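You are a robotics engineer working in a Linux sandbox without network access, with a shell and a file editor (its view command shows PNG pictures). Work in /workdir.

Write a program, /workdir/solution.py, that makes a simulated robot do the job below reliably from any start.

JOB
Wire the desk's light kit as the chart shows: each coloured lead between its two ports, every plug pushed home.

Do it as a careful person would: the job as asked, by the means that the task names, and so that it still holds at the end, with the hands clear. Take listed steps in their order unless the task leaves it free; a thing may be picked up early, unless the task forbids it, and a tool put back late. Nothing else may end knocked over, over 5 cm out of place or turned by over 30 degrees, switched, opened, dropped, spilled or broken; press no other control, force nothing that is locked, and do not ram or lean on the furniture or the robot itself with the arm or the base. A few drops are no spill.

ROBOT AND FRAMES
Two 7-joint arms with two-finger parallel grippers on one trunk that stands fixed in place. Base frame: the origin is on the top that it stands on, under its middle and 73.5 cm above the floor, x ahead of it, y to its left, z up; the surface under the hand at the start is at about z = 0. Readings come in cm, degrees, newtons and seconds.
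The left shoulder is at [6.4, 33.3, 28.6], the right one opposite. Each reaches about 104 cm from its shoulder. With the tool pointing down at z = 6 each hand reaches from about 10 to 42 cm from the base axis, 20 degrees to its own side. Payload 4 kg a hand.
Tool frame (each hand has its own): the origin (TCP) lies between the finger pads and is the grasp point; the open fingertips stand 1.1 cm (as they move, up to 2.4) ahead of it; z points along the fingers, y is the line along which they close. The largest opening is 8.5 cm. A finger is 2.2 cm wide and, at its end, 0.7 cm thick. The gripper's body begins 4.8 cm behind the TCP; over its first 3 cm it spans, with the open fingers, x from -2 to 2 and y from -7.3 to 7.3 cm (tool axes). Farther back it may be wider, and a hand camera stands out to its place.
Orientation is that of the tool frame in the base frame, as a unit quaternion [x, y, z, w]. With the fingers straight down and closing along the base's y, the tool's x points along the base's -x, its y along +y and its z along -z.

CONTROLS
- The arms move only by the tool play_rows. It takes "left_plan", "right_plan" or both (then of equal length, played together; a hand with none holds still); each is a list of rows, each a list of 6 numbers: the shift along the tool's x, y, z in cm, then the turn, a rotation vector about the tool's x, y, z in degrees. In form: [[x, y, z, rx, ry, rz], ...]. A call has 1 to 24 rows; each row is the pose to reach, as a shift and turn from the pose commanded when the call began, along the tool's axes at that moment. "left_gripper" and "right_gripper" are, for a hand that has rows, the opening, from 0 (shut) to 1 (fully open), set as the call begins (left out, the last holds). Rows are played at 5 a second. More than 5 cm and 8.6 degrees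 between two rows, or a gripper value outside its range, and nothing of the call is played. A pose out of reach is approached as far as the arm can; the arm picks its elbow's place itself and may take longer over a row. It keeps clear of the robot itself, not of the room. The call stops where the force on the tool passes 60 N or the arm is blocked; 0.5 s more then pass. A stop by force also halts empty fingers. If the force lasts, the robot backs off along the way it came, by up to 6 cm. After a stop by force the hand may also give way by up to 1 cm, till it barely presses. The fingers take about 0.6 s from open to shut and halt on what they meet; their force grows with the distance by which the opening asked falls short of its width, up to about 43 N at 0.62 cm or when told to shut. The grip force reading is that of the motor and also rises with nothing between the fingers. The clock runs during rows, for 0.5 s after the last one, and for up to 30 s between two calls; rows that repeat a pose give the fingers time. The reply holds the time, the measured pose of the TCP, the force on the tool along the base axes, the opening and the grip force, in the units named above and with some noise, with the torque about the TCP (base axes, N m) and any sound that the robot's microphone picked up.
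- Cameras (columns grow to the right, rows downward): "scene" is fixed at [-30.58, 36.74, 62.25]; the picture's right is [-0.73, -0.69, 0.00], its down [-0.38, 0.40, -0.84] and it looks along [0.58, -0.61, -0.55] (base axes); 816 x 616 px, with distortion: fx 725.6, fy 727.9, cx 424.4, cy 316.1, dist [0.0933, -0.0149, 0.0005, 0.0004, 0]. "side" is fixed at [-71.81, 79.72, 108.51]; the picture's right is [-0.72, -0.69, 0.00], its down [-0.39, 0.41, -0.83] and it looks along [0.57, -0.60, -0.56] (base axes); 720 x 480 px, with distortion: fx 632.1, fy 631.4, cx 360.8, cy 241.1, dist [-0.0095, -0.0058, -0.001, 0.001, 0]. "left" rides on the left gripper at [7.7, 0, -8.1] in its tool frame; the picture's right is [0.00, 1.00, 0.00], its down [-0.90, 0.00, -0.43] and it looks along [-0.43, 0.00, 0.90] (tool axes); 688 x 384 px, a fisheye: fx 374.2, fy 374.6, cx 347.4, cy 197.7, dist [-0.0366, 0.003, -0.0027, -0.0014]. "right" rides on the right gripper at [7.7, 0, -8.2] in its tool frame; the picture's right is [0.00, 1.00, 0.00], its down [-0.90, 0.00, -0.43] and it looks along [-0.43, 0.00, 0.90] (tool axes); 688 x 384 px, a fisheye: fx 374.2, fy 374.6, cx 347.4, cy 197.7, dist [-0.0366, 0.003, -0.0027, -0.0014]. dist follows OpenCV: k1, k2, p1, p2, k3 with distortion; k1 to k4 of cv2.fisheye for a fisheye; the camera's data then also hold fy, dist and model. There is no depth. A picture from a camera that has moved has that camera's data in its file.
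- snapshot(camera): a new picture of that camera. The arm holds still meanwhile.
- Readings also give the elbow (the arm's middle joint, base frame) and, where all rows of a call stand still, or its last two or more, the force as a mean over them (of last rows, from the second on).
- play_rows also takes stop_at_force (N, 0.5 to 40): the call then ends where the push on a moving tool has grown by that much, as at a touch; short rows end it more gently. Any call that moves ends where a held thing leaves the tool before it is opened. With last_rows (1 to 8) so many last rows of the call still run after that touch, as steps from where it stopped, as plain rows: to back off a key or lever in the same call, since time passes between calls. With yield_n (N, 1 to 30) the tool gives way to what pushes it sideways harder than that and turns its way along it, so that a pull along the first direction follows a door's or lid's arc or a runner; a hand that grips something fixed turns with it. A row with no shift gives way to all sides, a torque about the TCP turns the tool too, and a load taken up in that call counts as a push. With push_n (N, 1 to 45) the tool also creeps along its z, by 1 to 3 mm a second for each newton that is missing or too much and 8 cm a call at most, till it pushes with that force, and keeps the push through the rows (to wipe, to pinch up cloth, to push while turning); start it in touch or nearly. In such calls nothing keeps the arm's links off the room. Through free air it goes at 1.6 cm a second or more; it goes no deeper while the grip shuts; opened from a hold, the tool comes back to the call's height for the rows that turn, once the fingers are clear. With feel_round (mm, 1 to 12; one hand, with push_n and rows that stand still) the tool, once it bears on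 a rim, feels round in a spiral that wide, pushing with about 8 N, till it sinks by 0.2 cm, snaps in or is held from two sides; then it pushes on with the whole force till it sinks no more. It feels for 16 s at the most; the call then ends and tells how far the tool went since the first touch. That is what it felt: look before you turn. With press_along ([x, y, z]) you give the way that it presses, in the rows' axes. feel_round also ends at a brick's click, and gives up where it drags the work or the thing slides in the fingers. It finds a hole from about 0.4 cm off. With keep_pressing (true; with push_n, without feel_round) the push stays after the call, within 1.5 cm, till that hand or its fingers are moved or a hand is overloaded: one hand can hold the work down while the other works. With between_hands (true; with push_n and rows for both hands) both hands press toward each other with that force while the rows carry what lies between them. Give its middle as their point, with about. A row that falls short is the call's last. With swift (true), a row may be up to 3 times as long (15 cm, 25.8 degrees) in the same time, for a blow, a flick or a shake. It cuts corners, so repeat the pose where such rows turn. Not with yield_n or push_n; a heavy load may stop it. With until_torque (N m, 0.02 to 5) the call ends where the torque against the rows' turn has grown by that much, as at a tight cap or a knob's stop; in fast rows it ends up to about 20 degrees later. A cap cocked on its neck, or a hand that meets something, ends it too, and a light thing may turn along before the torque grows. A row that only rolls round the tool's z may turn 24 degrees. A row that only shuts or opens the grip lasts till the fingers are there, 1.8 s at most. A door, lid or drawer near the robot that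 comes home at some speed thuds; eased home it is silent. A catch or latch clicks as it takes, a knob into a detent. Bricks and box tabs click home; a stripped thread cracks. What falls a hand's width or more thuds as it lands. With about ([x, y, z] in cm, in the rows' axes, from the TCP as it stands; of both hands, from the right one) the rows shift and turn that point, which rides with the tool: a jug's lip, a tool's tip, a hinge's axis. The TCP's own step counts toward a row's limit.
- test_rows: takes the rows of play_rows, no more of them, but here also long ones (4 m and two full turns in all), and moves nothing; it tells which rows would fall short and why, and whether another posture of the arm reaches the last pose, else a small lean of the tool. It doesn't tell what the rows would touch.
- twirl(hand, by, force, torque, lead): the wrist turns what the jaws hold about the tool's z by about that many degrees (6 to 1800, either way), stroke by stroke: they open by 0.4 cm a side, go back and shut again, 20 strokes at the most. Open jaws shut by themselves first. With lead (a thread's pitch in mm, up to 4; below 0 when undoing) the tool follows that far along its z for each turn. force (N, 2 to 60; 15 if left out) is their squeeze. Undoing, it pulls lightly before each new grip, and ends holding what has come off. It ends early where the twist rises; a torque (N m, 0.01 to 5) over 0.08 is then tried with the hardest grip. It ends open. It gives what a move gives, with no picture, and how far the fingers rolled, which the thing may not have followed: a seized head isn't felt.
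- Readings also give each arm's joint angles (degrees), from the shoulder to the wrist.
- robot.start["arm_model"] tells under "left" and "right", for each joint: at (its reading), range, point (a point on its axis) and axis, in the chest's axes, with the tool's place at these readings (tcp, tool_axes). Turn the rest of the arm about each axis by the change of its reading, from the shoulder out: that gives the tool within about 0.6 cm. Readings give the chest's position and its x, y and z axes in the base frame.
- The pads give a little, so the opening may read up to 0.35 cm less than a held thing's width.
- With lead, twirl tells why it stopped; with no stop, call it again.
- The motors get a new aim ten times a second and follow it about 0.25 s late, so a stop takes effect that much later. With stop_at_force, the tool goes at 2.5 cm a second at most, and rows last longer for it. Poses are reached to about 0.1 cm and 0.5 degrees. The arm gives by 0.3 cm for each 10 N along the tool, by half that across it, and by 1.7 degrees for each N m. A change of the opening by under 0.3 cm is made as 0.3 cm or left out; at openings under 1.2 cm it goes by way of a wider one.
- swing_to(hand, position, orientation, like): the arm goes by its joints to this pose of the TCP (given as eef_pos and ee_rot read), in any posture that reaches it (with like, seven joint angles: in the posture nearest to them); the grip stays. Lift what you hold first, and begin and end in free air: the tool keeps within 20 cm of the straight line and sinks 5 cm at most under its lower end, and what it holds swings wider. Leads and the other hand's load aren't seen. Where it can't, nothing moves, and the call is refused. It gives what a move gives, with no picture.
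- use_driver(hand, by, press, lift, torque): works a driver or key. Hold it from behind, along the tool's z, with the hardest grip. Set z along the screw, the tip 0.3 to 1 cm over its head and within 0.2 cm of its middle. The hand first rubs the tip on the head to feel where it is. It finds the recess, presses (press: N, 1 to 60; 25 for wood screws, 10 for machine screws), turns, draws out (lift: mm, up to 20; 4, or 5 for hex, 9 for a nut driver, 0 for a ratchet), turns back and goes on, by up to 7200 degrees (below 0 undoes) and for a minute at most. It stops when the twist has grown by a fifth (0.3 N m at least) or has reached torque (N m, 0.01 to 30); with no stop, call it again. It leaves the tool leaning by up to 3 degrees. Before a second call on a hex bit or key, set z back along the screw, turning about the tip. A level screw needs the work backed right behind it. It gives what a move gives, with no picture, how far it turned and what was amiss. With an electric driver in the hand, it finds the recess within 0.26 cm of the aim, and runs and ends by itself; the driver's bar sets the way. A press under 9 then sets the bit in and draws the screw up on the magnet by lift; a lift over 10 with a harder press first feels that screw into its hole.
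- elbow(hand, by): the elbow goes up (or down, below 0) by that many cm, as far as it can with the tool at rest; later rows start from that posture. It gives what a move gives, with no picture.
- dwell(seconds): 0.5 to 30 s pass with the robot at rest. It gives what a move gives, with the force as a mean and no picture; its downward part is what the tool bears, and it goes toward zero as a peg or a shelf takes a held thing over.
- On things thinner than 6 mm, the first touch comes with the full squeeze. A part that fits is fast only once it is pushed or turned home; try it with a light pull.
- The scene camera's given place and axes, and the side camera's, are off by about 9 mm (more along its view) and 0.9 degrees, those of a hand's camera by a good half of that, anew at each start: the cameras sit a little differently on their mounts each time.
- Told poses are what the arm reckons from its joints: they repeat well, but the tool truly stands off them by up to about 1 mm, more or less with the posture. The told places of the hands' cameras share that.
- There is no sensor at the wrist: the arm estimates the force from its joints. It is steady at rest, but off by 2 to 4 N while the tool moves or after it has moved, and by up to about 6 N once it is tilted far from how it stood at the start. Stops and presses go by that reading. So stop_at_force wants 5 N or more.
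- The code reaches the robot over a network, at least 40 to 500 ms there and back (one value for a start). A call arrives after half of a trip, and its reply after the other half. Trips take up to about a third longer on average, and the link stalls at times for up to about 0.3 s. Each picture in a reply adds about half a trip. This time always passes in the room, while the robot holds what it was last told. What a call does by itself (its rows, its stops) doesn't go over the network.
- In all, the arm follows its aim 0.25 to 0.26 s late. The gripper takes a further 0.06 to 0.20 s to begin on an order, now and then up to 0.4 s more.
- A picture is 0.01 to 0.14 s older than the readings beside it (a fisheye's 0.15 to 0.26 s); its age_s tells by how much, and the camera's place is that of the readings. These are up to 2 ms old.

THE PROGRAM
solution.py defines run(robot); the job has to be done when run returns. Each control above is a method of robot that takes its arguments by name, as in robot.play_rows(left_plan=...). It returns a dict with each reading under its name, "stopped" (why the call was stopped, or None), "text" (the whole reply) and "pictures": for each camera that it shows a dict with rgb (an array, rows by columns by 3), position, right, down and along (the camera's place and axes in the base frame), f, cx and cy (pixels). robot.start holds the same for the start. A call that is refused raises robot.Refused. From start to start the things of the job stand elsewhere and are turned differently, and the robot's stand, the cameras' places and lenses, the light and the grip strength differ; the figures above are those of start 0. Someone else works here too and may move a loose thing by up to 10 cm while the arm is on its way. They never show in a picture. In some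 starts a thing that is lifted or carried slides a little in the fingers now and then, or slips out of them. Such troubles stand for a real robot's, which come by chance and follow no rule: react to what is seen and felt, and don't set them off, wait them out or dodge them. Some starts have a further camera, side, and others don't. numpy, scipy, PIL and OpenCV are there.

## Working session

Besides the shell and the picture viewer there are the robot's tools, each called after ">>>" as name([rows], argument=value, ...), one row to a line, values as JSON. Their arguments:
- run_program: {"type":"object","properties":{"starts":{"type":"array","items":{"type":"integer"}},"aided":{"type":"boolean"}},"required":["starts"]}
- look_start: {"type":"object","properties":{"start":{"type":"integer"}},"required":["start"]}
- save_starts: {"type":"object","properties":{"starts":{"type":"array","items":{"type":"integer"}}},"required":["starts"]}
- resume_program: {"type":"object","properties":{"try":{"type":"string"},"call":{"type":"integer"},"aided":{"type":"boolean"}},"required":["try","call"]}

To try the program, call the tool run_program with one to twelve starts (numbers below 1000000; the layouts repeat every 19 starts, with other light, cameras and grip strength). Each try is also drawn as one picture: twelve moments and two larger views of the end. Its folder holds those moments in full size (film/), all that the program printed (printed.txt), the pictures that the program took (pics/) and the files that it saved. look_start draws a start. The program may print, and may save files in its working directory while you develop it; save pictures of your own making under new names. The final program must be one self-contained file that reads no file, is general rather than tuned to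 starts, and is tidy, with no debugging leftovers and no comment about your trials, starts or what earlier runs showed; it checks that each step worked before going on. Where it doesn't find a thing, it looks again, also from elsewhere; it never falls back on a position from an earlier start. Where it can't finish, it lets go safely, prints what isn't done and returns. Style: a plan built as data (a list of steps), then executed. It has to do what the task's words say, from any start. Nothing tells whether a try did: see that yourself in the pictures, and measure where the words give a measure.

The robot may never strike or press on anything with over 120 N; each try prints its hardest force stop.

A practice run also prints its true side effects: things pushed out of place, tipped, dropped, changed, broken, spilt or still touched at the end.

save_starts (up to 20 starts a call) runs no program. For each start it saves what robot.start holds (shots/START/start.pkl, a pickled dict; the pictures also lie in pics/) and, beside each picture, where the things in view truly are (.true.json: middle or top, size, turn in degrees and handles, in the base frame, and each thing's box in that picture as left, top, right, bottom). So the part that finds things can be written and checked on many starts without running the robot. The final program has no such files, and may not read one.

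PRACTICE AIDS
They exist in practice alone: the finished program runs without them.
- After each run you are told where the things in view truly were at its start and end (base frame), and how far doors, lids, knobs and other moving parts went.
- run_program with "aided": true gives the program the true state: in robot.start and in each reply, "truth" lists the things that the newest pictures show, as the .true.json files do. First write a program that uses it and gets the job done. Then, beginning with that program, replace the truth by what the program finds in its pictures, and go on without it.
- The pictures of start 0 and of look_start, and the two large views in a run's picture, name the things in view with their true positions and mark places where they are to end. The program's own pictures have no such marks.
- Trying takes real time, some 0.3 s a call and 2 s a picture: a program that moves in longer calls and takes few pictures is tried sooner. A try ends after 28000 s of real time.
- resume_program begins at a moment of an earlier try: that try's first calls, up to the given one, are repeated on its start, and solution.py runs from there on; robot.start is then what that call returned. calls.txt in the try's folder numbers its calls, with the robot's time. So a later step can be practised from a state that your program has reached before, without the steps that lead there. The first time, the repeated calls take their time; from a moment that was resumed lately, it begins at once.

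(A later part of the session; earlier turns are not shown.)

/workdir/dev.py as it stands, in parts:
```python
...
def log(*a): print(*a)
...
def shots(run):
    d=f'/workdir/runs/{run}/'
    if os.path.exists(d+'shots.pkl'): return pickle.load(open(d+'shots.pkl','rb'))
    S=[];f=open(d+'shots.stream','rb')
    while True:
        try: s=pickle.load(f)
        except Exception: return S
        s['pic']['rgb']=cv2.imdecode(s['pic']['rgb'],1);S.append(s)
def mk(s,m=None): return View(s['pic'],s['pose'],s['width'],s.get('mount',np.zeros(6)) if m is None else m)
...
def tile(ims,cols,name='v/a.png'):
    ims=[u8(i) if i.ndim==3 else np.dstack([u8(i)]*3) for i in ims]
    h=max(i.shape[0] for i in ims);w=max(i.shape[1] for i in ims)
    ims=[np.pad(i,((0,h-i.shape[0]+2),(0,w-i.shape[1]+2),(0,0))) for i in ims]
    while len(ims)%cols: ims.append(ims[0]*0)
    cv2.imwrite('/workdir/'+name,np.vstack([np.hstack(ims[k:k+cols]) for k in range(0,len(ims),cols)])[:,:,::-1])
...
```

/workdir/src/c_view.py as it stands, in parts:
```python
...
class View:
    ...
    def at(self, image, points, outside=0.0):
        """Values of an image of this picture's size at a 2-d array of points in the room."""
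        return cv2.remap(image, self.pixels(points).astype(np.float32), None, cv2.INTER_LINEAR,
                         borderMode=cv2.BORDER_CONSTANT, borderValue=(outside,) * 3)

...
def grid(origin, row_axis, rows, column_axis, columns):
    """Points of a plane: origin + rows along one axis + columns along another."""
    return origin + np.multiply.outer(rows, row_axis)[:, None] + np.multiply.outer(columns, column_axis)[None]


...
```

```bash
cd /workdir && python sm.py 014
```

```text
== 014_start114
    0.17718290953333232  [ 0.32, -0.06, 0.12, -0.22, -0.34, 0.09] ,  [ 32.34, -16. , -0.16]  [ 0.29, -0.09, -0.21, 0.41, 0.43, -0.27] ,  [ 32.49, -16.04, -0.16] 0.04351336277182685
 yel DIMMER A l 20,-19,78 R o2.8 |t0.47 |p-0.04
 bla POWER USB l 19,-12,-69 R o3.1 |held x-0.12 z-0.06 p0.0 q0.79 |t0.49 |p-0.03
 bla PAD r 15,16,97 R o3.1 |aim 0.28,-0.33,-1.8 q0.98 |t0.56 |p0.08
 red DIMMER IN r 24,-11,-73 R o2.3 |t0.51 |p-0.03
 blu SHIFT cord 26,-22>23,-25 l 29,-29,-76 R~ o1.7 |c 0.200
 yel SPOT l 19,-32,-91 R~ o2.8 |t0.47 |p-0.15
 blu STRIP l 25,-31,-80 R~ o2.8 |t0.37 |p-0.16
 red SHIFT cord 20,1>16,-2 l 21,5,81 R o1.7 |c 0.100
 red POWER 12 V l 16,2,94 R o2.8 |t0.42 |p-0.05
 blu SHIFT cord 20,-27>20,-27 l 23,-17,68 F o1.7 |c 0.150
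 blu SHIFT cord 19,-28>20,-27 l 22,-17,74 F o1.7 |c -0.04
 blu SHIFT cord 19,-26>19,-26 l 22,-16,78 R o1.7 |c 0.100
 blu DIMMER B l 20,-16,88 R o2.0 |t0.37 |p-0.1
== 014_start115
    0.17648120017862337  [ 0.2 , 0.65, 0.27, -0.43, -0.18, 0.16] ,  [ 32.49, -11. , 0.11]  [-0.12, -0.02, -0.9 , -0.57, -0.39, 0.22] ,  [ 32.46, -10.98, 0.11] 0.03118420427050875
 bla POWER USB l 18,-19,-64 R o3.1 |t0.44 |p-0.01
 red POWER 12 V r 19,16,69 R o2.8 |t0.46 |p-0.02
 bla SHIFT cord 12,5>13,8 r 9,7,143 F~ o1.7 |c -0.14
 bla PAD r 10,10,129 R o3.1 |aim 0.34,-0.07,0.2 q0.98 |t0.52 |p-0.08
 red DIMMER IN r 14,-2,-111 R~ o2.8 |t0.47 |p-0.02
 blu SHIFT cord 25,-24>22,-19 l 28,-14,77 R o1.7 |c 1.110
 blu SHIFT cord 22,-18>18,-16 l 29,-11,47 R o1.7 |c 0.100
 blu DIMMER B l 19,-7,91 R o2.8 |t0.53 |p0.06
 yel SHIFT cord 27,-23>18,-16 l 30,-30,-71 R~ o1.7 |c 0.050
 blu SHIFT cord 15,-19>15,-12 l 14,-26,-104 R~ o1.7 |c 1.110
 blu STRIP l 9,-18,-147 R~ o2.8 |t0.5 |p0.03
 yel SPOT l 16,-23,-110 R~ o2.8 |t0.49 |p0.01
 yel DIMMER A l 27,-6,54 R~ o2.8 |t0.47 |p-0.02
== 014_start116
    0.17574582707272116  [-0.11, -0.2 , -0.42, -0.21, 0.03, 0.45] ,  [ 32.47, -11.06, -0.06]  [-0.09, -0.12, 0.02, 0.21, 0.27, -0.25] ,  [ 32.45, -11.02, -0.06] 0.042752645586474264
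 blu DIMMER B l 24,-12,77 R o2.8 |t0.46 |p-0.03
 blu STRIP l 23,-32,-71 R o2.8 |t0.54 |p-0.03
 yel DIMMER A l 18,-9,62 R o2.8 |t0.54 |p-0.01
 bla SHIFT cord 26,10>22,7 l 29,18,75 R~ o1.7 |c 1.110
 bla PAD l 26,16,70 R~ o3.1 |tilt -6.9 q0.94 |t0.43 |p-0.11
 bla POWER USB l 25,0,-59 R o3.1 |t0.39 |p-0.09
 red DIMMER IN l 21,-16,-49 R~ o2.8 |tilt -5.6 q0.98 |t0.47 |p0.02
 red POWER 12 V l 12,6,120 R o2.8 |tilt -4.0 q0.97 |t0.45 |p-0.03
 yel SPOT l 15,-26,-110 F~ o2.8 |held x0.05 z0.02 p0.0 q0.72 |t0.43 |p-0.13
== 014_start117
    0.17957916540156918  [-0.21, 0.03, -1.06, -0.11, 0.4 , -0.12] ,  [ 32.46, -11.05, -0.05]  [ 0.19, 0.15, -0.61, -0.28, 0.07, 0.19] ,  [ 32.57, -10.91, -0.05] 0.030026015757786014
 red DIMMER IN l 23,-3,-67 R o2.8 |t0.45 |p-0.04
 red POWER 12 V l 18,10,94 R~ o2.3 |t0.36 |p-0.13
 bla POWER USB l 18,-17,-65 R o3.1 |t0.39 |p-0.09
 yel SPOT l 14,-19,-96 R~ o2.8 |t0.48 |p-0.0
 bla PAD l 12,1,155 F~ o3.1 |tilt -8.0 q0.95 |t0.27 |p-0.19
 blu SHIFT cord 25,-25>19,-26 l 30,-13,67 F o1.7 |c 0.150
 blu STRIP l 27,-36,-52 R~ o2.8 |t0.42 |p-0.09
 blu SHIFT cord 20,-19>15,-21 l 23,-15,57 R o1.7 |c 0.050
 blu DIMMER B l 14,-16,106 F o2.8 |tilt 4.4 q0.97 |t0.38 |p-0.13
 yel SHIFT cord 21,-8>16,-11 l 22,-2,85 R o1.7 |c 0.050
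 yel DIMMER A l 15,-5,113 F o2.8 |tilt 4.0 q0.97 |t0.43 |p-0.09
== 014_start118
    0.17984168789060376  [-0.16, -0.13, -0.47, 0.1 , 0.52, 0.43] ,  [ 32.52, -10.99, 0.02]  [ 0.55, -0.64, -0.68, 0.32, -0.43, 0.02] ,  [ 32.41, -10.99, 0.02] 0.055800885977779525
 bla PAD l 24,4,43 R o3.1 |t0.62 |p-0.02
 blu STRIP l 20,-38,-90 R~ o2.8 |t0.45 |p-0.04
 blu DIMMER B l 26,-15,39 R o2.8 |t0.52 |p0.01
 yel DIMMER A l 19,-4,72 R o2.8 |t0.46 |p0.03
 yel SPOT l 19,-28,-90 R~ o2.8 |t0.55 |p-0.03
 bla SHIFT cord 17,8>22,5 l 14,-0,-98 R o1.7 |c 0.100
 bla POWER USB l 21,-2,-87 R o3.1 |t0.51 |p0.01
 red DIMMER IN l 7,-17,-103 R~ o2.8 |t0.41 |p-0.05
 red POWER 12 V l 18,8,84 R o2.8 |t0.51 |p-0.0
== 014_start119
    0.19589287117496101  [ 0.61, -0.08, -0.22, 0.65, -0.26, 0.19] ,  [ 32.43, -11.02, -0.04]  [-0.15, -0.15, -0.69, 0.3 , 0.12, 0.05] ,  [ 32.46, -10.96, -0.04] 0.028211798851952696
 yel SPOT l 29,-29,-45 R~ o2.3 |t0.5 |p-0.06
 blu DIMMER B l 27,-12,52 R~ o2.8 |t0.43 |p-0.11
 yel DIMMER A l 19,-7,84 R o2.8 |t0.49 |p-0.02
 blu STRIP l 18,-32,-98 R~ o2.8 r-10 |t0.52 |p-0.06
 red POWER 12 V l 20,9,50 R o2.8 |t0.48 |p-0.01
 bla SHIFT cord 25,6>20,15 r 29,-5,-73 F o1.7 |c 1.110
 red DIMMER IN l 12,-12,-124 R o2.8 |t0.53 |p-0.01
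 bla POWER USB l 20,3,-84 R o3.1 |t0.16
 bla PAD r 29,21,34 R~ o2.3 |held x-0.05 z-0.13 p0.0 q0.96 |t0.48 |p-0.02
 yel DIMMER A r 30,-11,0 R o2.8 |aim 0.16,-0.01,0.4 q0.84 |held x0.26 z-0.02 p0.0 q0.66 |t0.54 |p0.03
 yel SPOT r 30,-22,0 R o2.8 |aim 0.28,-0.01,-0.4 q0.84 |held x0.32 z-0.01 p0.0 q0.65 |t0.35 |p-0.16
 yel DIMMER A r 31,-11,0 R o2.8 |aim 0.03,-0.01,0.7 q0.83 |held x0.13 z-0.05 p0.0 q0.61 |t0.76 |f0.18
 yel SPOT r 30,-22,0 R o2.8 |aim 0.18,-0.04,0.3 q0.83 |held x0.36 z-0.04 p0.0 q0.67 |t0.45 |p-0.11
 yel SHIFT>24,-11 r 31,-11,0 R o2.2 |aim 0.11,-0.02,1.5 q0.84
 yel DIMMER A r 24,-9,43 R o2.8 |aim -0.01,-0.11,-0.6 q0.65 |tilt 4.6 q0.71 |held x-0.08 z0.01 p0.0 q0.7 |t0.42 |p-0.11
 yel DIMMER A r 30,-11,0 R o2.8 |aim 0.21,-0.0,0.1 q0.84 |held x0.25 z-0.01 p0.0 q0.64 |t0.54 |p0.05
 yel SHIFT>28,-23 r 30,-22,0 R o2.2 |aim 0.16,0.0,0.3 q0.83
 yel SHIFT cord 19,-15>17,-9 l 28,-24,-39 R o1.7 |c -0.24
 yel SHIFT cord 21,-17>17,-11 l 25,-18,-21 R o1.7 |c -0.04
 yel SPOT l 21,-13,-34 R o2.8 |t0.47 |p-0.03
 yel SHIFT cord 22,-9>17,-12 l 23,-5,78 R o1.7 |c 0.150
 yel DIMMER A l 16,-9,109 R o2.8 |t0.5 |p-0.02
== 014_start120
    0.1927050187985744  [ 0.14, -0.06, -0.3 , -0.05, -0.51, 0.41] ,  [ 32.54, -11.02, 0.12]  [-0.31, 0.48, 0.1 , -0.62, 0.62, -0.53] ,  [ 32.51, -11.04, 0.12] 0.02231034138111096
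 red POWER 12 V r 21,21,72 R o2.8 |t0.37 |p-0.08
 blu SHIFT cord 27,-19>22,-24 l 30,-13,68 R~ o1.7 |c -0.09
 blu STRIP l 29,-40,-51 R~ o2.3 |t0.51 |p-0.05
 blu SHIFT cord 21,-18>18,-20 l 23,-15,61 R o1.7 |c -0.04
 blu DIMMER B l 20,-17,68 R o2.8 |t0.5 |p-0.0
 yel DIMMER A l 14,-13,91 R o2.8 |t0.44 |p-0.01
 red SHIFT cord 19,-9>17,-8 l 20,-12,-72 R o1.7 |c 1.110
 yel SPOT l 19,-28,-93 R~ o2.8 |t0.43 |p-0.01
 bla SHIFT cord 26,4>19,9 l 31,-6,-73 R~ o1.7 |c 0.200
 bla POWER USB l 21,-2,-79 R o3.1 |held x-0.24 z-0.04 p0.0 q0.96 |t0.5 |p-0.0
 bla PAD r 29,19,31 R~ o3.1 |t0.3 |p-0.21
 red DIMMER IN r 13,0,-123 F~ o2.8 |t0.42 |p-0.14
== 014_start121
    0.21341587822106522  [-0.53, 0.33, -0.52, 0.35, 0.07, -0.45] ,  [ 32.49, -11.01, 0.01]  [ 0.02, -0. , 0.07, -0.19, -0.12, -0.33] ,  [ 32.45, -11.01, 0.01] 0.02574545297023371
 blu DIMMER B l 25,-13,84 R o2.8 |t0.46 |p-0.03
 blu STRIP l 26,-31,-56 R~ o2.8 |t0.54 |p-0.03
 yel DIMMER A l 18,-5,69 R o2.8 |t0.44 |p-0.06
 yel SPOT l 17,-27,-101 R~ o2.8 |t0.4 |p-0.07
 red POWER 12 V l 20,10,49 R~ o2.8 |t0.4 |p-0.09
 bla SHIFT cord 25,4>20,14 r 29,-5,-73 R o1.7 |c 0.100
 red DIMMER IN l 11,-11,-128 R o2.8 |t0.46 |p-0.06
 bla POWER USB l 19,4,-91 R o3.1 |t0.37 |p-0.09
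 bla PAD r 29,21,37 R~ o2.6 |tilt -8.7 q0.85 |t0.46 |p0.23 NOCLICK |p-0.22
== 014_start122
    0.2258954700685662  [-0.44, 0.03, 0.85, -0.19, 0.09, -0.05] ,  [ 32.51, -26.04, -0.04]  [ 0.17, -0.06, -0.92, 0.21, -0.67, -0.23] ,  [ 32.45, -26.02, -0.04] 0.05102201271836289
 blu DIMMER B l 27,-28,78 R~ o2.8 |tilt -4.7 q0.96 |t0.45 |p-0.04
 blu STRIP r 25,-47,-63 R~ o2.8 |t0.47 |p-0.04
 yel DIMMER A l 19,-20,63 R o2.8 |t0.43 |p-0.02
 yel SHIFT cord 18,-31>20,-32 l 16,-42,-106 F~ o1.7 |c 1.110
 yel SPOT l 17,-41,-97 R~ o2.8 r-10 |t0.51 |p-0.02
 red POWER 12 V l 17,-2,63 R o2.8 |t0.43 |p-0.02
 bla SHIFT cord 26,-10>23,-6 l 31,-20,-71 R~ o1.7 |c 0.150
 bla SHIFT cord 24,-10>20,-3 l 27,-17,-69 R o1.7 |c 1.110
 bla POWER USB l 21,-10,-86 R o3.1 |t0.42 |p-0.04
 bla PAD l 29,6,37 R~ o2.3 |t0.22 |p-0.26
 red DIMMER IN l 13,-26,-114 F~ o2.8 |held x0.15 z0.04 p0.0 q0.8 |t0.44 |p-0.14
== 014_start125
    0.20221595571770784  [ 0.19, -0.24, 0.25, -0. , -0.01, 0.58] ,  [ 32.4 , -21.08, -0.14]  [ 0.65, 0.1 , 0.6 , -0.24, -0.59, 0.24] ,  [ 32.4 , -21.15, -0.14] 0.052384337155399384
 blu STRIP l 27,-38,-43 R~ o2.8 r-10 |t0.51 |p0.3 NOCLICK |p-0.1
 red POWER 12 V l 20,9,75 R o2.8 |t0.5 |p0.37 NOCLICK |p0.01
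 blu DIMMER B l 15,-23,109 F~ o2.8 |t0.31 |p-0.17
 yel SPOT r 18,-48,-82 R~ o2.8 |t0.53 |p0.03
 bla SHIFT cord 25,-6>23,-5 r 29,-15,-76 R o1.7 |c -0.09
 bla POWER USB r 24,-15,-82 R~ o3.1 |t0.41 |p-0.07
 yel DIMMER A l 21,-20,66 R o2.8 |t0.5 |p-0.03
 red DIMMER IN l 15,-13,-109 R o2.8 |t0.5 |p-0.02
 bla PAD l 27,8,49 R~ o3.1 |aim 0.06,-0.2,0.6 q0.69 |tilt -5.1 q0.89 |t0.37 |p-0.15
== 014_start129
    0.17157222110893852  [ 0.1 , 0.26, 0.25, 0.18, -0.34, -0.04] ,  [ 27.59, -21. , 0.05]  [ 0.05, 0.05, -1.1 , -0.28, -0.26, -0.3 ] ,  [ 27.49, -21.06, 0.05] 0.034371670320816124
 bla SHIFT cord 21,0>17,-0 l 25,8,71 R~ o1.7 |c 1.110
 bla PAD l 21,9,71 R~ o3.1 |tilt -8.6 q0.95 |t0.86 |f-0.11
 bla POWER USB l 20,-10,-60 R o3.1 |tilt 4.7 q0.96 |t0.43 |p-0.0
 red DIMMER IN l 14,-19,-59 R~ o2.8 |t0.43 |p-0.01
 red POWER 12 V l 10,-1,113 F~ o2.8 |t0.34 |p-0.15
 yel SPOT r 19,-48,-73 R~ o2.8 |t0.49 |p-0.02
 blu SHIFT cord 21,-37>19,-37 l 25,-25,75 F~ o1.7 |c -0.14
 blu SHIFT cord 19,-36>17,-38 l 23,-26,66 F o1.7 |c -0.04
 blu DIMMER B l 20,-27,71 R o2.8 |t0.45 |p-0.02
 yel DIMMER A l 18,-19,59 R~ o2.8 |t0.48 |p-0.06
 blu SHIFT>17,-44 l 21,-42,-60 R~ o2.2
 blu SHIFT>15,-41 l 16,-43,-87 R~ o2.2
 blu SHIFT>16,-43 l 14,-42,-88 R~ o2.2
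 blu SHIFT>14,-41 l 15,-43,-91 R~ o2.2
 blu SHIFT>15,-43 l 14,-42,-91 R~ o2.2 |tilt -7.0 q0.97
 blu SHIFT>14,-41 l 14,-43,-95 R~ o2.2 !!approach the arm can't follow the way
== 014_start132
    0.18424928352077047  [ 0.7 , -0.08, -0.29, -0.71, 0.12, 0.43] ,  [ 32.45, -20.97, -0.02]  [ 0.2 , 0.08, -1.05, -0.28, 0.17, 0.13] ,  [ 32.45, -21.07, -0.02] 0.03129273619762768
 blu STRIP r 26,-47,-80 R~ o2.8 |t0.4 |p-0.09
 blu DIMMER B l 28,-24,45 R~ o2.8 |t0.45 |p-0.08
 yel DIMMER A l 22,-20,62 R o2.8 |t0.41 |p-0.05
 red POWER 12 V l 21,8,59 R o2.8 |t0.46 |p-0.02
 yel SHIFT cord 18,-27>17,-15 l 17,-37,-99 F o1.7 |c 0.250
 yel SPOT l 6,-17,-179 R~ o2.8 r-10 |tilt -5.1 q0.93 |t0.56 |p-0.02
 bla SHIFT cord 25,-5>22,-4 l 30,-15,-69 R o1.7 |c -0.04
 bla POWER USB l 26,-14,-62 R~ o3.1 |t0.38 |p-0.12
 red DIMMER IN l 13,-12,-119 R o2.8 |t0.46 |p-0.03
 bla PAD l 23,7,63 R o3.1 |t0.47 |p-0.05
```

```bash
cd /workdir && grep -n "CARRY\|SETBACK\|test\|rank" runs/014_start129/log.txt | cut -c1-330 | tail -40
```

```text
399:  rank blue STRIP [ 25.81 -49.05   0.7 ] -71 0.98 harm 6.3 way None
400:  rank blue DIMMER B [ 24.91 -24.62   0.7 ] 75 0.98 harm 15.7 way None
401:CARRY red POWER 12 V left [ 9.57 -1.45  0.7 ] 113 grasp [ 9.98 -2.4   2.7 ] [-0.14  0.31 -0.94] FWD goal [25.07 -8.75  5.7 ] None 3.5 2.8 0 [ 70.  39. -14.  95.   4.  66. -18.]
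462:  rank yellow SPOT [ 18.91 -48.18   0.7 ] -73 0.98 harm 5.9 way 2.1
463:  rank yellow DIMMER A [ 18.95 -23.66   0.7 ] 73 0.98 harm 10.7 way 0.0
464:  rank blue STRIP [ 25.78 -49.18   0.7 ] -72 0.99 harm 6.4 way None
465:  rank blue DIMMER B [ 24.88 -24.65   0.7 ] 75 0.98 harm 15.7 way None
466:CARRY yellow SPOT right [ 18.91 -48.18   0.7 ] -73 grasp [ 18.82 -47.89   2.7 ] [-0.1   0.33 -0.94] REV goal [ 25.71 -32.06   5.7 ] None 2.8 2.8 0 [-68.  24. -11. 126.  -1.  50. -15.]
529:  rank yellow DIMMER A [ 17.6  -19.11   0.7 ] 59 0.97 harm 11.5 way 2.4
530:  rank blue STRIP [ 25.71 -49.02   0.7 ] -71 0.99 harm 10.5 way None
531:  rank blue DIMMER B [ 24.79 -24.67   0.7 ] 75 0.98 harm 10.5 way None
532:CARRY blue None left [ 24.79 -24.67   0.7 ] 75 grasp [ 21.04 -36.3    2.58] [ 0.02 -0.17 -0.98] FWD goal [ 19.28 -36.79   2.73] [ 21.09 -36.71   0.22] 17.2 1.7 0.0 [75. 55. -6. 55.  4. 60.  4.]
587:  rank yellow DIMMER A [ 17.69 -19.01   0.7 ] 58 0.98 harm 11.5 way 1.8
588:  rank blue STRIP [ 25.47 -48.94   0.7 ] -66 0.99 harm 10.5 way None
589:  rank blue DIMMER B [ 23.49 -25.59   0.7 ] 66 0.98 harm 12.0 way None
590:CARRY blue None left [ 23.49 -25.59   0.7 ] 66 grasp [ 19.14 -36.43   2.42] [ 0.  0. -1.] FWD goal [ 17.01 -38.16   2.57] [ 19.14 -36.43   0.22] 14.4 1.7 0.0 [ 73.  72. -39.  23.  37.  90.  -5.]
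647:  rank yellow DIMMER A [ 17.67 -19.     0.7 ] 59 0.97 harm 11.5 way 1.8
648:  rank blue STRIP [ 25.36 -49.34   0.7 ] -53 0.99 harm 9.3 way None
649:  rank blue DIMMER B [ 20.03 -27.04   0.7 ] 71 0.98 harm 10.5 way 0.1
650:CARRY blue DIMMER B left [ 20.03 -27.04   0.7 ] 71 grasp [ 19.93 -27.32   2.47] [ 0.  0. -1.] REV goal [ 25.82 -25.5    5.47] None 0.5 2.8 0 [  85.   52.   18.   62.  -15.   68. -139.]
708:  rank yellow DIMMER A [ 17.63 -18.91   0.7 ] 59 0.97 harm 1.5 way 1.7
709:  rank blue STRIP [ 21.21 -42.23   0.7 ] -60 0.98 harm 5.5 way None
710:CARRY yellow DIMMER A left [ 17.63 -18.91   0.7 ] 59 grasp [ 17.12 -19.74   2.59] [ 0.06  0.1  -0.99] REV goal [ 25.13 -21.     5.59] None 3.1 2.8 0 [  90.   46.   16.   74.   -7.   66. -133.]
760:  rank blue STRIP [ 21.2  -42.23   0.7 ] -60 0.99 harm 0.0 way None
761:CARRY blue None left [ 21.2  -42.23   0.7 ] -60 grasp [ 21.   -41.87   2.68] [ 0.1  -0.18 -0.98] REV goal [ 16.67 -43.96   2.83] None 11.3 2.2 0.0 [ 77.  64. -12.  37.  17.  69. -26.]
805:  rank blue STRIP [ 16.46 -43.3    0.7 ] -87 0.98 harm 1.5 way None
806:CARRY blue None left [ 16.46 -43.3    0.7 ] -87 grasp [ 16.92 -42.78   3.  ] [-0.19 -0.22 -0.96] REV goal [ 14.84 -41.39   3.15] None 12.7 2.2 0.0 [ 75.  66.   1.  32. -16.  73.  15.]
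851:  rank blue STRIP [ 14.28 -42.     0.7 ] -88 0.99 harm 3.0 way None
852:CARRY blue None left [ 14.28 -42.     0.7 ] -88 grasp [ 14.76 -41.49   3.  ] [-0.2  -0.21 -0.96] REV goal [ 15.93 -42.72   3.15] None 17.1 2.2 0.0 [ 76.  62.   1.  40. -16.  69.  16.]
896:  rank blue STRIP [ 15.36 -43.07   0.7 ] -91 0.99 harm 4.5 way None
897:CARRY blue None left [ 15.36 -43.07   0.7 ] -91 grasp [ 15.86 -42.58   3.  ] [-0.21 -0.2  -0.96] REV goal [ 14.12 -41.39   3.15] None 17.4 2.2 0.0 [ 75.  67.   0.  30. -15.  75.  18.]
942:  rank blue STRIP [ 13.56 -41.91   0.7 ] -92 0.99 harm 6.0 way None
967:  rank blue STRIP [ 13.53 -41.85   0.7 ] -91 0.98 harm 6.0 way None
968:CARRY blue None left [ 13.53 -41.85   0.7 ] -91 grasp [ 14.03 -41.35   3.  ] [-0.21 -0.2  -0.96] REV goal [ 15.08 -42.61   3.15] None 24.1 2.2 0.0 [ 76.  63.   0.  39. -16.  70.  18.]
1016:  rank blue STRIP [ 14.51 -42.96   0.7 ] -95 0.98 harm 7.5 way None
1040:  rank blue STRIP [ 14.42 -42.93   0.7 ] -95 0.98 harm 7.5 way None
1041:CARRY blue None left [ 14.42 -42.93   0.7 ] -95 grasp [ 14.95 -42.47   3.  ] [-0.22 -0.19 -0.96] REV goal [ 13.95 -41.36   3.15] None 23.3 2.2 0.0 [ 75.  67.  -1.  29. -15.  76.  21.]
1048:SETBACK approach the arm can't follow the way
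1074:  rank blue STRIP [ 14.48 -42.99   0.7 ] -95 0.99 harm 9.0 way None
1098:  rank blue STRIP [ 14.43 -42.95   0.7 ] -94 0.98 harm 9.0 way None
```

View /workdir/runs/014_start129/film.png

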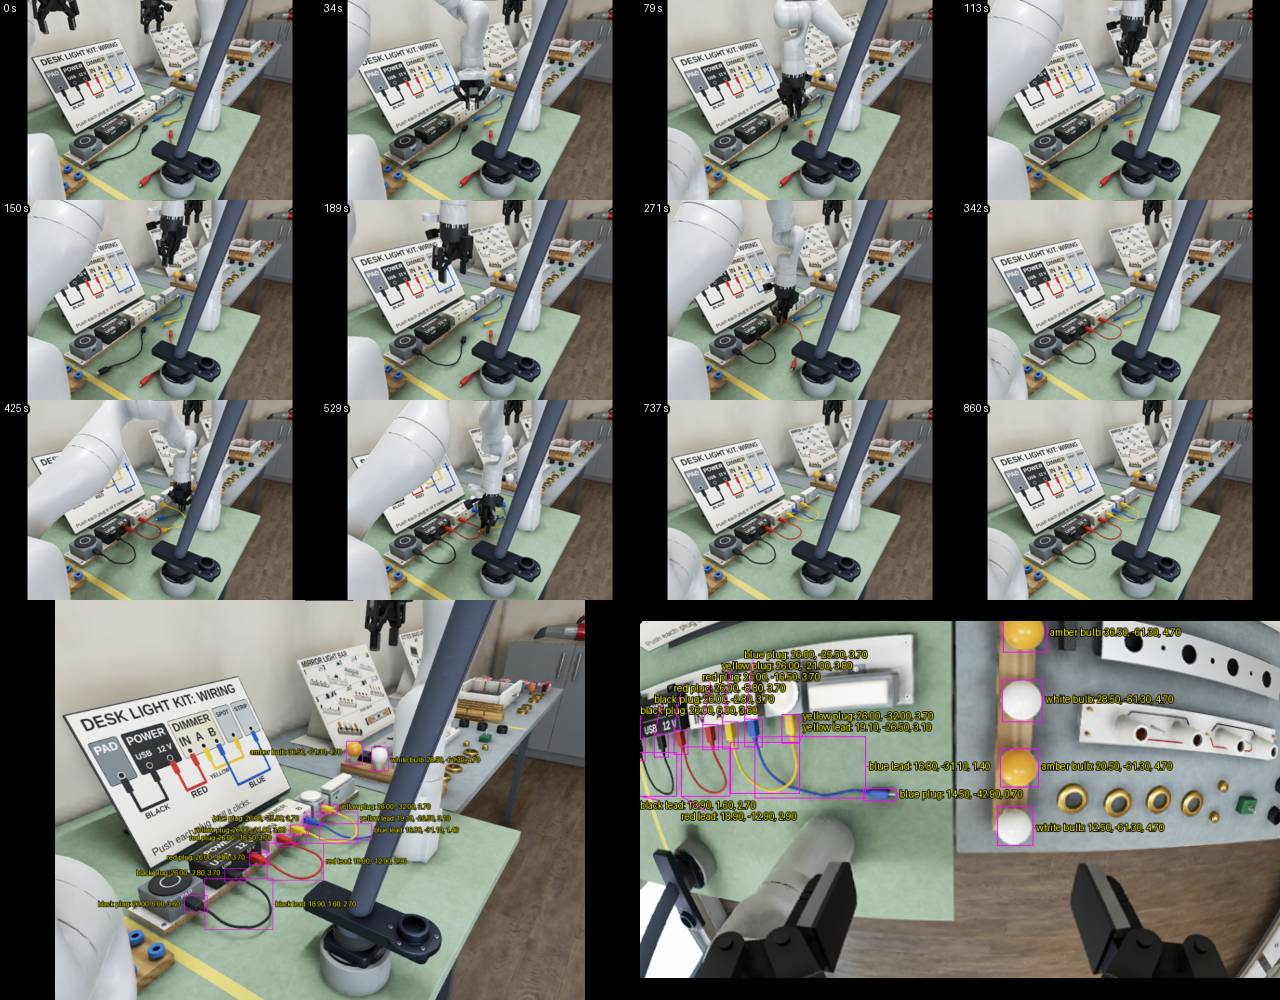

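```bash
cd /workdir && cat t16.py dev.py; grep -n "   port\|CARRY\|SHOT.*survey" runs/014_start119/log.txt | cut -c1-120 | sed -n 75,135p
```

```text
from dev import *
import dev
class Rb: start=pickle.load(open('shots/0/start.pkl','rb'))
def replay(run,idx,quiet=True):
    S=shots(run);J=Job(Rb);J.calibrated=J.hands
    for h in J.hands: h.board=Board(*[s for s in S[:max(idx)+1] if s['side']==h.side and s['board']][-1]['board'])
    for h in J.hands:
        if h.side==S[idx[0]]['side']: J.hand=h;h.joints=S[idx[-1]]['q']
        else: h.joints=h.rest_joints
    V=[mk(S[k]) for k in idx];l=dev.log
    if quiet: dev.log=lambda *a:0
    J.leads={c:find_lead(V,J.hand.board,c,J.plugged(V,c)) for c in WIRING};dev.log=l
    for L in J.leads.values():
        for p in L.plugs: p.home=bool(p.port)
    f={c:L for c,L in J.leads.items() if L.plugs}
    J.under={c:{o for o in f if o!=c and lies_under(V,f[c],f[o])} for c in f}
    return J,V,S
if __name__=='__main__':
    run=sys.argv[1];idx=list(map(int,sys.argv[2].split(',')))
    J,V,S=replay(run,idx,len(sys.argv)<4);t=time.time()
    w=Planner(J.hands,J.hand,J.leads,J.under,Counter(),[]).choose();print(time.time()-t,J.under)
    for c in w[:3]: print('->',c.plug.colour,c.port,c.hand.side,c.grasp[0],c.grasp[1][:,2],c.goal[0],c.cord_point,round(c.cost,1),c.opening,c.roll,c.posture.round())
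    ims=[]
    for v in V:
        im=overlay(v,J.leads.values(),2)
        if w:
            for (p,R),col in((w[0].grasp,(0,255,0)),(w[0].goal,(0,255,255))):
                for sg in(1,-1):
                    q=p+np.array([[-1.1,sg*w[0].opening/2,2.4],[1.1,sg*w[0].opening/2,2.4]])@R.T
                    cv2.polylines(im,[np.round(v.pixels(q)*2).astype(np.int32)],False,col,2)
        ims.append(im)
    tile(ims,1)
import pickle,sys,os,glob,time
def log(*a): print(*a)
def dump(*a,**k): pass
for f in sorted(glob.glob('/workdir/src/[a-w]_*.py')): exec(compile(open(f).read(),f,'exec'))
np.set_printoptions(suppress=True,precision=2,linewidth=220)
def shots(run):
    d=f'/workdir/runs/{run}/'
    if os.path.exists(d+'shots.pkl'): return pickle.load(open(d+'shots.pkl','rb'))
    S=[];f=open(d+'shots.stream','rb')
    while True:
        try: s=pickle.load(f)
        except Exception: return S
        s['pic']['rgb']=cv2.imdecode(s['pic']['rgb'],1);S.append(s)
def mk(s,m=None): return View(s['pic'],s['pose'],s['width'],s.get('mount',np.zeros(6)) if m is None else m)
def u8(a): return np.clip(a,0,255).astype(np.uint8)
def tile(ims,cols,name='v/a.png'):
    ims=[u8(i) if i.ndim==3 else np.dstack([u8(i)]*3) for i in ims]
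    h=max(i.shape[0] for i in ims);w=max(i.shape[1] for i in ims)
    ims=[np.pad(i,((0,h-i.shape[0]+2),(0,w-i.shape[1]+2),(0,0))) for i in ims]
    while len(ims)%cols: ims.append(ims[0]*0)
    cv2.imwrite('/workdir/'+name,np.vstack([np.hstack(ims[k:k+cols]) for k in range(0,len(ims),cols)])[:,:,::-1])
def things(t): return t['things'] if isinstance(t,dict) else (t or [])
def overlay(v,leads,sc=1):
    im=cv2.resize(u8(v.rgb),None,fx=sc,fy=sc,interpolation=cv2.INTER_CUBIC)
    def P(p): return (v.pixels(p)+.5)*sc-.5
    for L in leads:
        for p in L.plugs:
            for part in plug_parts(p.colour)[:3]:
                cv2.polylines(im,[cv2.convexHull(np.round(P(p.world(part))*16).astype(np.int32))],True,(255,0,255),1,cv2.LINE_AA,4)
        for q in (P(L.cord) if len(L.cord) else []): cv2.circle(im,tuple(np.round(q*16).astype(int).tolist()),24,(255,255,255),-1,cv2.LINE_AA,4)
    return im
488:   port DIMMER B 0.95 -0.22 True
489:   port STRIP 0.93 -0.23 True
491:    SHOT 38 survey []
493:    SHOT 39 survey []
501:    SHOT 40 survey []
502:   port PAD 0.01 -2.18 False
503:   port POWER USB 0.0 -2.24 False
506:   port POWER 12 V 0.99 0.02 True
507:   port DIMMER IN 0.07 -2.25 False
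510:   port DIMMER A 0.79 0.54 True
511:   port SPOT 0.77 0.5 True
512:   port DIMMER B 0.96 -0.22 True
513:   port STRIP 0.95 -0.21 True
519:CARRY red DIMMER IN left [ 11.87 -11.68   0.7 ] -124 grasp [ 12.04 -11.43   2.47] [ 0.  0. -1.] REV goal [30.65 -6.5
553:    SHOT 43 survey []
555:    SHOT 44 survey []
556:   port PAD -0.13 -2.14 False
557:   port POWER USB 0.01 -2.17 False
566:   port POWER 12 V 0.98 -0.08 True
567:   port DIMMER IN 0.99 -0.07 True
568:   port DIMMER A 0.97 -0.0 True
569:   port SPOT 0.97 0.02 True
570:   port DIMMER B 0.98 -0.06 True
571:   port STRIP 0.98 -0.06 True
576:CARRY black POWER USB left [20.09  3.26  0.6 ] -84 grasp [20.06  3.56  2.45] [ 0.  0. -1.] REV goal [30.66  7.23  5.
606:    SHOT 47 survey []
608:    SHOT 48 survey []
609:   port PAD 0.01 -2.03 False
610:   port POWER USB 0.87 -0.2 True
619:   port POWER 12 V 0.99 -0.13 True
620:   port DIMMER IN 0.99 -0.11 True
621:   port DIMMER A 0.97 -0.03 True
622:   port SPOT 0.97 -0.03 True
623:   port DIMMER B 0.99 -0.12 True
624:   port STRIP 0.99 -0.12 True
628:CARRY black PAD right [29.08 20.68  0.6 ] 34 grasp [28.03 19.96  2.7 ] [ 0.2   0.14 -0.97] REV goal [29.73 16.05  5.
661:    SHOT 51 survey []
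663:    SHOT 52 survey []
664:   port PAD 0.65 -0.58 True
665:   port POWER USB 0.78 -0.35 True
666:   port POWER 12 V 0.95 0.09 True
667:   port DIMMER IN 0.96 0.08 True
668:   port DIMMER A 0.74 0.49 True
669:   port SPOT 0.77 0.58 True
670:   port DIMMER B 0.92 -0.19 True
671:   port STRIP 0.9 -0.24 True
676:CARRY yellow DIMMER A right [ 30.49 -10.95   3.7 ] 0 grasp [ 30.19 -10.95   5.47] [ 0.  0. -1.] REV goal [ 30.68 -10
706:    SHOT 55 survey []
708:    SHOT 56 survey []
709:   port PAD 0.67 -0.52 True
710:   port POWER USB 0.78 -0.41 True
711:   port POWER 12 V 0.99 0.07 True
712:   port DIMMER IN 0.98 0.07 True
713:   port DIMMER A 0.77 0.44 True
714:   port SPOT 0.79 0.51 True
715:   port DIMMER B 0.95 -0.19 True
716:   port STRIP 0.93 -0.21 True
721:CARRY yellow SPOT right [ 30.46 -21.94   3.7 ] 0 grasp [ 30.16 -21.94   5.47] [ 0.  0. -1.] REV goal [ 30.68 -21.95 
751:    SHOT 59 survey []
753:    SHOT 60 survey []
754:   port PAD 0.66 -0.48 True
```

```bash
cd /workdir && cat > t23.py <<'E'
from dev import *
S=shots(sys.argv[1]);ims=[]
for k in map(int,sys.argv[2].split(',')):
    v=mk(S[k]);sh=v.shades
    print(k,S[k]['side'],S[k]['tag'])
    ims+= [v.rgb, np.dstack([sh['red']+sh['yellow'],sh['yellow']+sh['black']*.4,sh['blue']+sh['black']*.4])*255]
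tile(ims,2)
E
python t23.py 014_start119 47,51,52
```

```text
47 left survey
51 right survey
52 right survey
```

View /workdir/v/a.png

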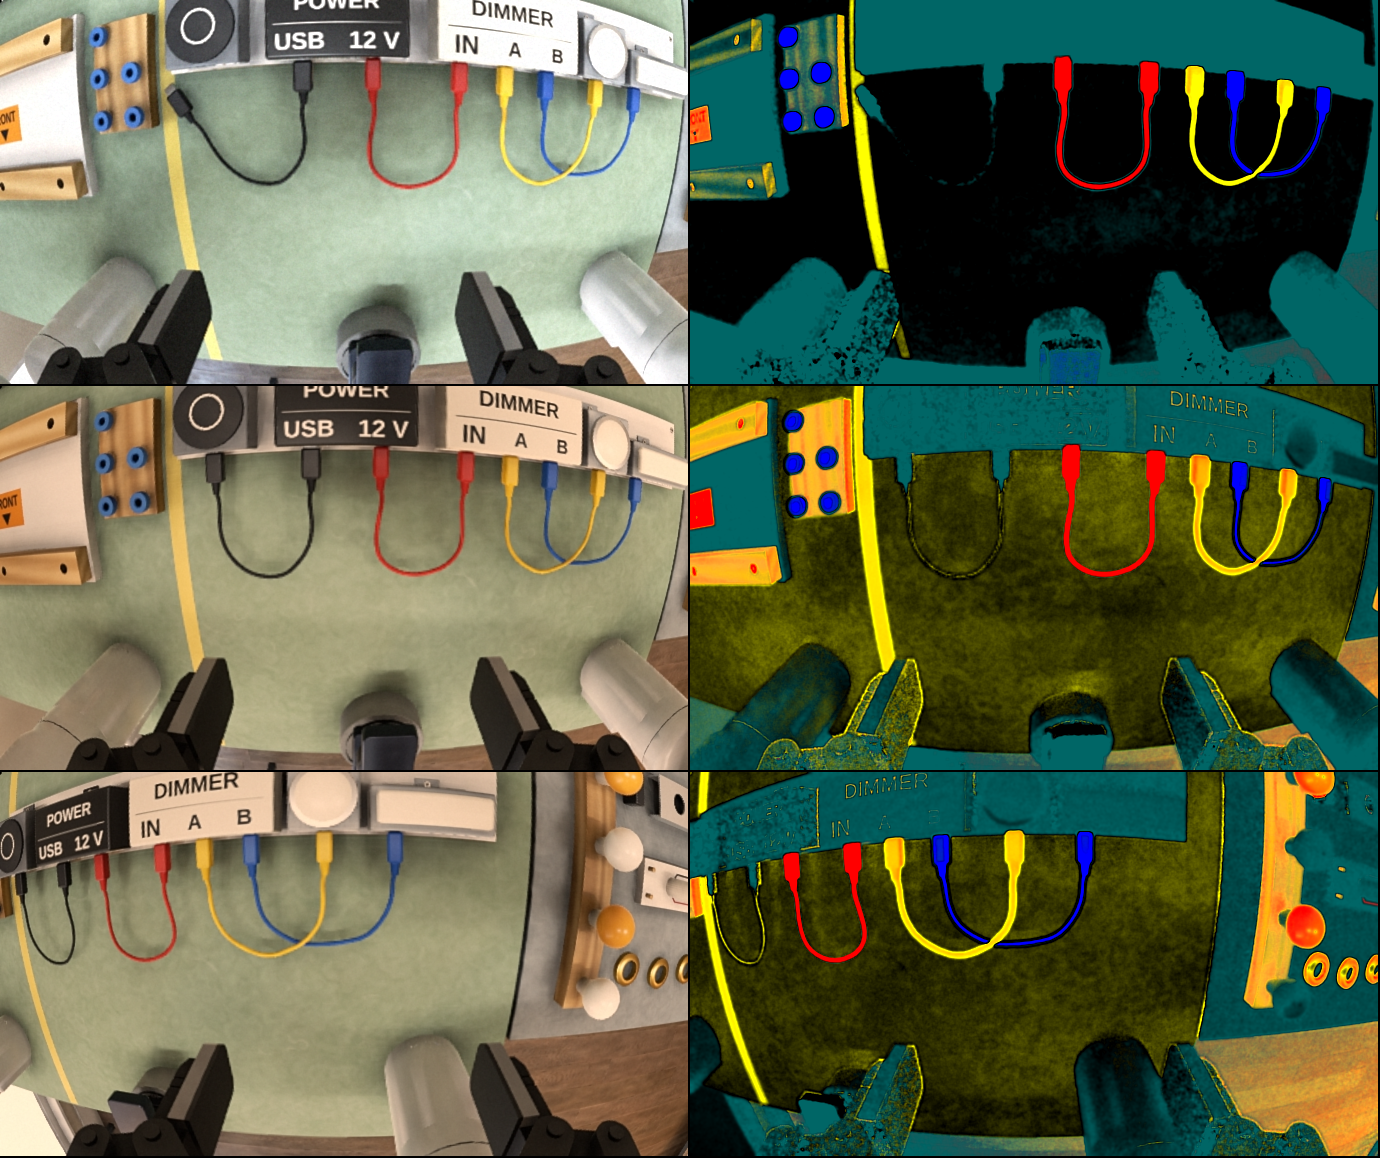

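```bash
cd /workdir && cat > t24.py <<'E'
from dev import *
rows=[]
for d in sorted(glob.glob('runs/01[04]_*')+glob.glob('runs/00[789]_*')):
    run=d.split('/')[1]
    try: S=shots(run)
    except Exception as e: continue
    for side in('left','right'):
        c=[]
        for s in S:
            if s['side']!=side: continue
            v=mk(s);pts=grid(np.zeros(3),[1,0,0],np.arange(12,25,.3),[0,1,0],np.arange(-40,10,.3))
            w=v.at(v.open_sight,pts)>.99
            if w.sum()<500: continue
            m=np.median(v.at(v.rgb,pts)[w],0);c.append([np.log(m[0]/m[2]),np.log(m[1]/np.sqrt(m[0]*m[2])),m[1]])
        if c: c=np.array(c);print(run,side[0],len(c),np.median(c,0),c.min(0),c.max(0))
E
python t24.py
```

```text
007_start0 l 35 [ -0.01   0.12 170.7 ] [ -0.02   0.11 110.06] [  0.04   0.16 191.4 ]
007_start19 l 35 [  0.07   0.11 151.75] [  0.05   0.09 114.04] [  0.12   0.14 175.13]
007_start38 l 35 [  0.02   0.12 158.  ] [  0.     0.1  103.36] [  0.07   0.15 176.06]
007_start57 l 35 [  0.05   0.15 156.75] [  0.04   0.13 104.26] [  0.1    0.18 174.01]
008_start0 l 15 [  0.01   0.13 167.02] [ -0.02   0.11 130.5 ] [  0.03   0.15 191.09]
008_start0 r 20 [ -0.01   0.12 183.41] [ -0.02   0.11 148.19] [  0.03   0.13 201.61]
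008_start1 l 11 [ -0.06   0.14 143.9 ] [ -0.07   0.13 118.  ] [ -0.02   0.16 158.91]
008_start1 r 9 [ -0.01   0.13 169.51] [ -0.01   0.12 152.02] [  0.02   0.13 179.86]
008_start12 l 7 [  0.02   0.15 184.25] [ -0.01   0.13 170.86] [  0.05   0.16 211.97]
008_start12 r 17 [ -0.02   0.13 167.16] [ -0.03   0.12 154.  ] [ -0.     0.14 179.19]
009_start0 l 45 [ -0.01   0.13 162.57] [ -0.03   0.11 123.02] [  0.04   0.15 197.22]
009_start0 r 11 [ -0.     0.12 183.67] [ -0.02   0.11 141.87] [  0.05   0.12 203.12]
009_start1 l 40 [ -0.06   0.14 145.95] [ -0.08   0.13 122.92] [ -0.02   0.15 172.18]
009_start1 r 19 [ -0.01   0.13 167.64] [ -0.02   0.11 149.64] [  0.02   0.13 183.15]
009_start12 l 41 [ -0.01   0.14 192.41] [ -0.03   0.12 165.86] [  0.05   0.15 228.23]
009_start12 r 14 [ -0.02   0.13 165.66] [ -0.03   0.12 144.72] [ -0.     0.14 173.43]
009_start2 l 43 [ -0.01   0.12 166.6 ] [ -0.04   0.11 141.31] [  0.03   0.14 191.  ]
009_start2 r 7 [ -0.08   0.13 200.68] [ -0.11   0.11 185.41] [ -0.07   0.13 216.9 ]
009_start3 l 49 [  0.02   0.13 163.12] [ -0.01   0.12 118.41] [  0.09   0.16 191.03]
009_start3 r 7 [ -0.07   0.14 159.95] [ -0.08   0.13 151.91] [ -0.05   0.14 168.05]
009_start4 l 43 [ -0.08   0.13 145.53] [ -0.1    0.12 114.36] [ -0.02   0.15 175.66]
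009_start4 r 7 [ -0.04   0.14 155.58] [ -0.06   0.14 144.88] [ -0.04   0.15 171.69]
009_start5 l 38 [ -0.06   0.14 149.6 ] [ -0.08   0.12 118.13] [ -0.02   0.15 167.07]
009_start5 r 13 [ -0.04   0.13 164.73] [ -0.05   0.12 153.7 ] [ -0.03   0.13 185.38]
009_start6 l 47 [ -0.07   0.13 153.52] [ -0.09   0.12 114.09] [ -0.02   0.17 177.  ]
009_start6 r 14 [  0.02   0.11 160.54] [ -0.01   0.1  139.37] [  0.05   0.12 183.95]
009_start7 l 39 [ -0.03   0.12 158.3 ] [ -0.06   0.12 123.51] [  0.02   0.15 181.  ]
009_start7 r 16 [ -0.03   0.13 173.82] [ -0.06   0.12 159.  ] [ -0.01   0.13 187.93]
009_start8 l 55 [ -0.04   0.12 173.55] [ -0.06   0.11 132.38] [  0.01   0.14 196.66]
009_start8 r 11 [ -0.11   0.13 164.49] [ -0.12   0.13 148.69] [ -0.09   0.14 180.94]
010_start103 l 69 [  0.03   0.14 143.86] [ -0.01   0.12 111.96] [  0.08   0.16 165.04]
010_start103 r 10 [ -0.     0.14 161.38] [ -0.01   0.13 149.53] [  0.01   0.15 165.29]
010_start104 l 38 [  0.04   0.13 146.2 ] [  0.01   0.11 112.99] [  0.11   0.15 178.36]
010_start104 r 18 [ -0.04   0.13 177.56] [ -0.06   0.13 128.4 ] [  0.03   0.16 200.69]
010_start105 l 43 [ -0.08   0.12 164.87] [ -0.11   0.1  123.45] [ -0.02   0.14 198.27]
010_start105 r 10 [ -0.14   0.13 205.7 ] [ -0.15   0.12 134.75] [  0.01   0.15 217.19]
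010_start106 l 54 [  0.01   0.12 165.79] [ -0.01   0.12 124.79] [  0.05   0.14 202.36]
010_start106 r 6 [ -0.05   0.15 166.78] [ -0.06   0.15 163.21] [ -0.02   0.17 186.92]
010_start107 l 39 [ -0.12   0.15 168.87] [ -0.15   0.14 138.26] [ -0.04   0.17 194.92]
010_start107 r 13 [ -0.05   0.13 176.92] [ -0.06   0.12 160.88] [ -0.04   0.13 194.35]
010_start108 l 29 [  0.02   0.13 151.84] [ -0.01   0.11 122.25] [  0.07   0.15 180.4 ]
010_start108 r 18 [  0.01   0.13 166.68] [ -0.01   0.12 128.48] [  0.04   0.14 183.8 ]
010_start109 l 43 [ -0.02   0.13 157.87] [ -0.04   0.12 125.  ] [  0.01   0.15 182.61]
010_start109 r 10 [ -0.08   0.13 185.13] [ -0.09   0.12 176.56] [ -0.07   0.13 199.81]
010_start110 l 84 [  0.03   0.14 142.07] [ -0.01   0.13 111.79] [  0.1    0.15 185.99]
010_start110 r 10 [ -0.04   0.14 168.24] [ -0.06   0.14 149.48] [ -0.01   0.16 186.75]
010_start111 l 35 [  0.03   0.12 163.91] [ -0.01   0.1  127.05] [  0.07   0.14 197.08]
010_start111 r 18 [ -0.01   0.12 163.88] [ -0.04   0.11 128.44] [  0.03   0.14 179.58]
010_start112 l 25 [  0.12   0.11 149.16] [  0.09   0.1  126.28] [  0.15   0.13 175.11]
010_start112 r 28 [ -0.03   0.13 143.02] [ -0.04   0.13 120.56] [  0.     0.14 154.88]
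010_start113 l 47 [  0.01   0.14 159.06] [ -0.01   0.13 132.68] [  0.04   0.16 188.08]
010_start113 r 10 [  0.02   0.13 169.34] [  0.01   0.13 155.62] [  0.03   0.14 188.95]
014_start114 l 48 [ -0.1    0.11 155.7 ] [ -0.12   0.1  126.61] [ -0.04   0.14 200.09]
014_start114 r 14 [ -0.04   0.14 182.48] [ -0.05   0.13 148.48] [ -0.     0.15 191.29]
014_start115 l 41 [ -0.04   0.13 156.05] [ -0.06   0.11 122.46] [ -0.01   0.15 205.36]
014_start115 r 21 [ -0.     0.13 163.75] [ -0.01   0.11 103.94] [  0.06   0.15 176.72]
014_start116 l 44 [ -0.02   0.13 160.52] [ -0.08   0.11 138.32] [  0.     0.15 193.82]
014_start116 r 6 [  0.     0.13 158.94] [ -0.03   0.11 150.84] [  0.02   0.13 168.83]
014_start117 l 50 [ -0.07   0.11 144.06] [ -0.1    0.11 106.08] [  0.04   0.14 173.5 ]
014_start117 r 6 [ -0.03   0.12 160.81] [ -0.04   0.11 148.19] [ -0.03   0.12 172.3 ]
014_start118 l 44 [ -0.01   0.14 145.16] [ -0.04   0.12 115.05] [  0.05   0.16 170.41]
014_start118 r 6 [ -0.04   0.14 190.14] [ -0.05   0.13 180.72] [ -0.04   0.14 203.16]
014_start119 l 54 [  0.05   0.12 173.37] [  0.02   0.11 148.12] [  0.09   0.14 215.49]
014_start119 r 48 [  0.3    0.12 152.35] [  0.29   0.12 135.53] [  0.32   0.13 172.21]
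014_start120 l 41 [ -0.07   0.13 158.34] [ -0.11   0.1  130.06] [ -0.01   0.15 199.96]
014_start120 r 17 [ -0.06   0.14 165.65] [ -0.07   0.13 146.5 ] [ -0.03   0.15 182.66]
014_start121 l 40 [ -0.07   0.15 165.71] [ -0.11   0.15 136.13] [ -0.02   0.18 200.47]
014_start121 r 15 [  0.     0.11 158.67] [ -0.02   0.1  140.89] [  0.02   0.12 189.67]
014_start122 l 49 [ -0.04   0.14 169.24] [ -0.08   0.11 129.94] [  0.05   0.19 195.91]
014_start122 r 10 [ -0.01   0.14 185.76] [ -0.03   0.12 172.98] [  0.     0.15 205.95]
014_start125 l 33 [  0.01   0.11 151.22] [ -0.01   0.09 119.13] [  0.04   0.14 184.92]
014_start125 r 17 [ -0.03   0.13 170.19] [ -0.04   0.12 149.23] [ -0.02   0.14 187.41]
014_start129 l 59 [  0.04   0.13 143.88] [ -0.01   0.11 117.57] [  0.08   0.14 180.03]
014_start129 r 16 [  0.09   0.13 156.54] [  0.05   0.12 132.98] [  0.13   0.15 186.  ]
014_start132 l 43 [  0.02   0.13 165.25] [ -0.     0.11 133.47] [  0.06   0.15 186.68]
014_start132 r 10 [ -0.04   0.13 164.63] [ -0.06   0.13 149.  ] [ -0.02   0.14 176.03]
```

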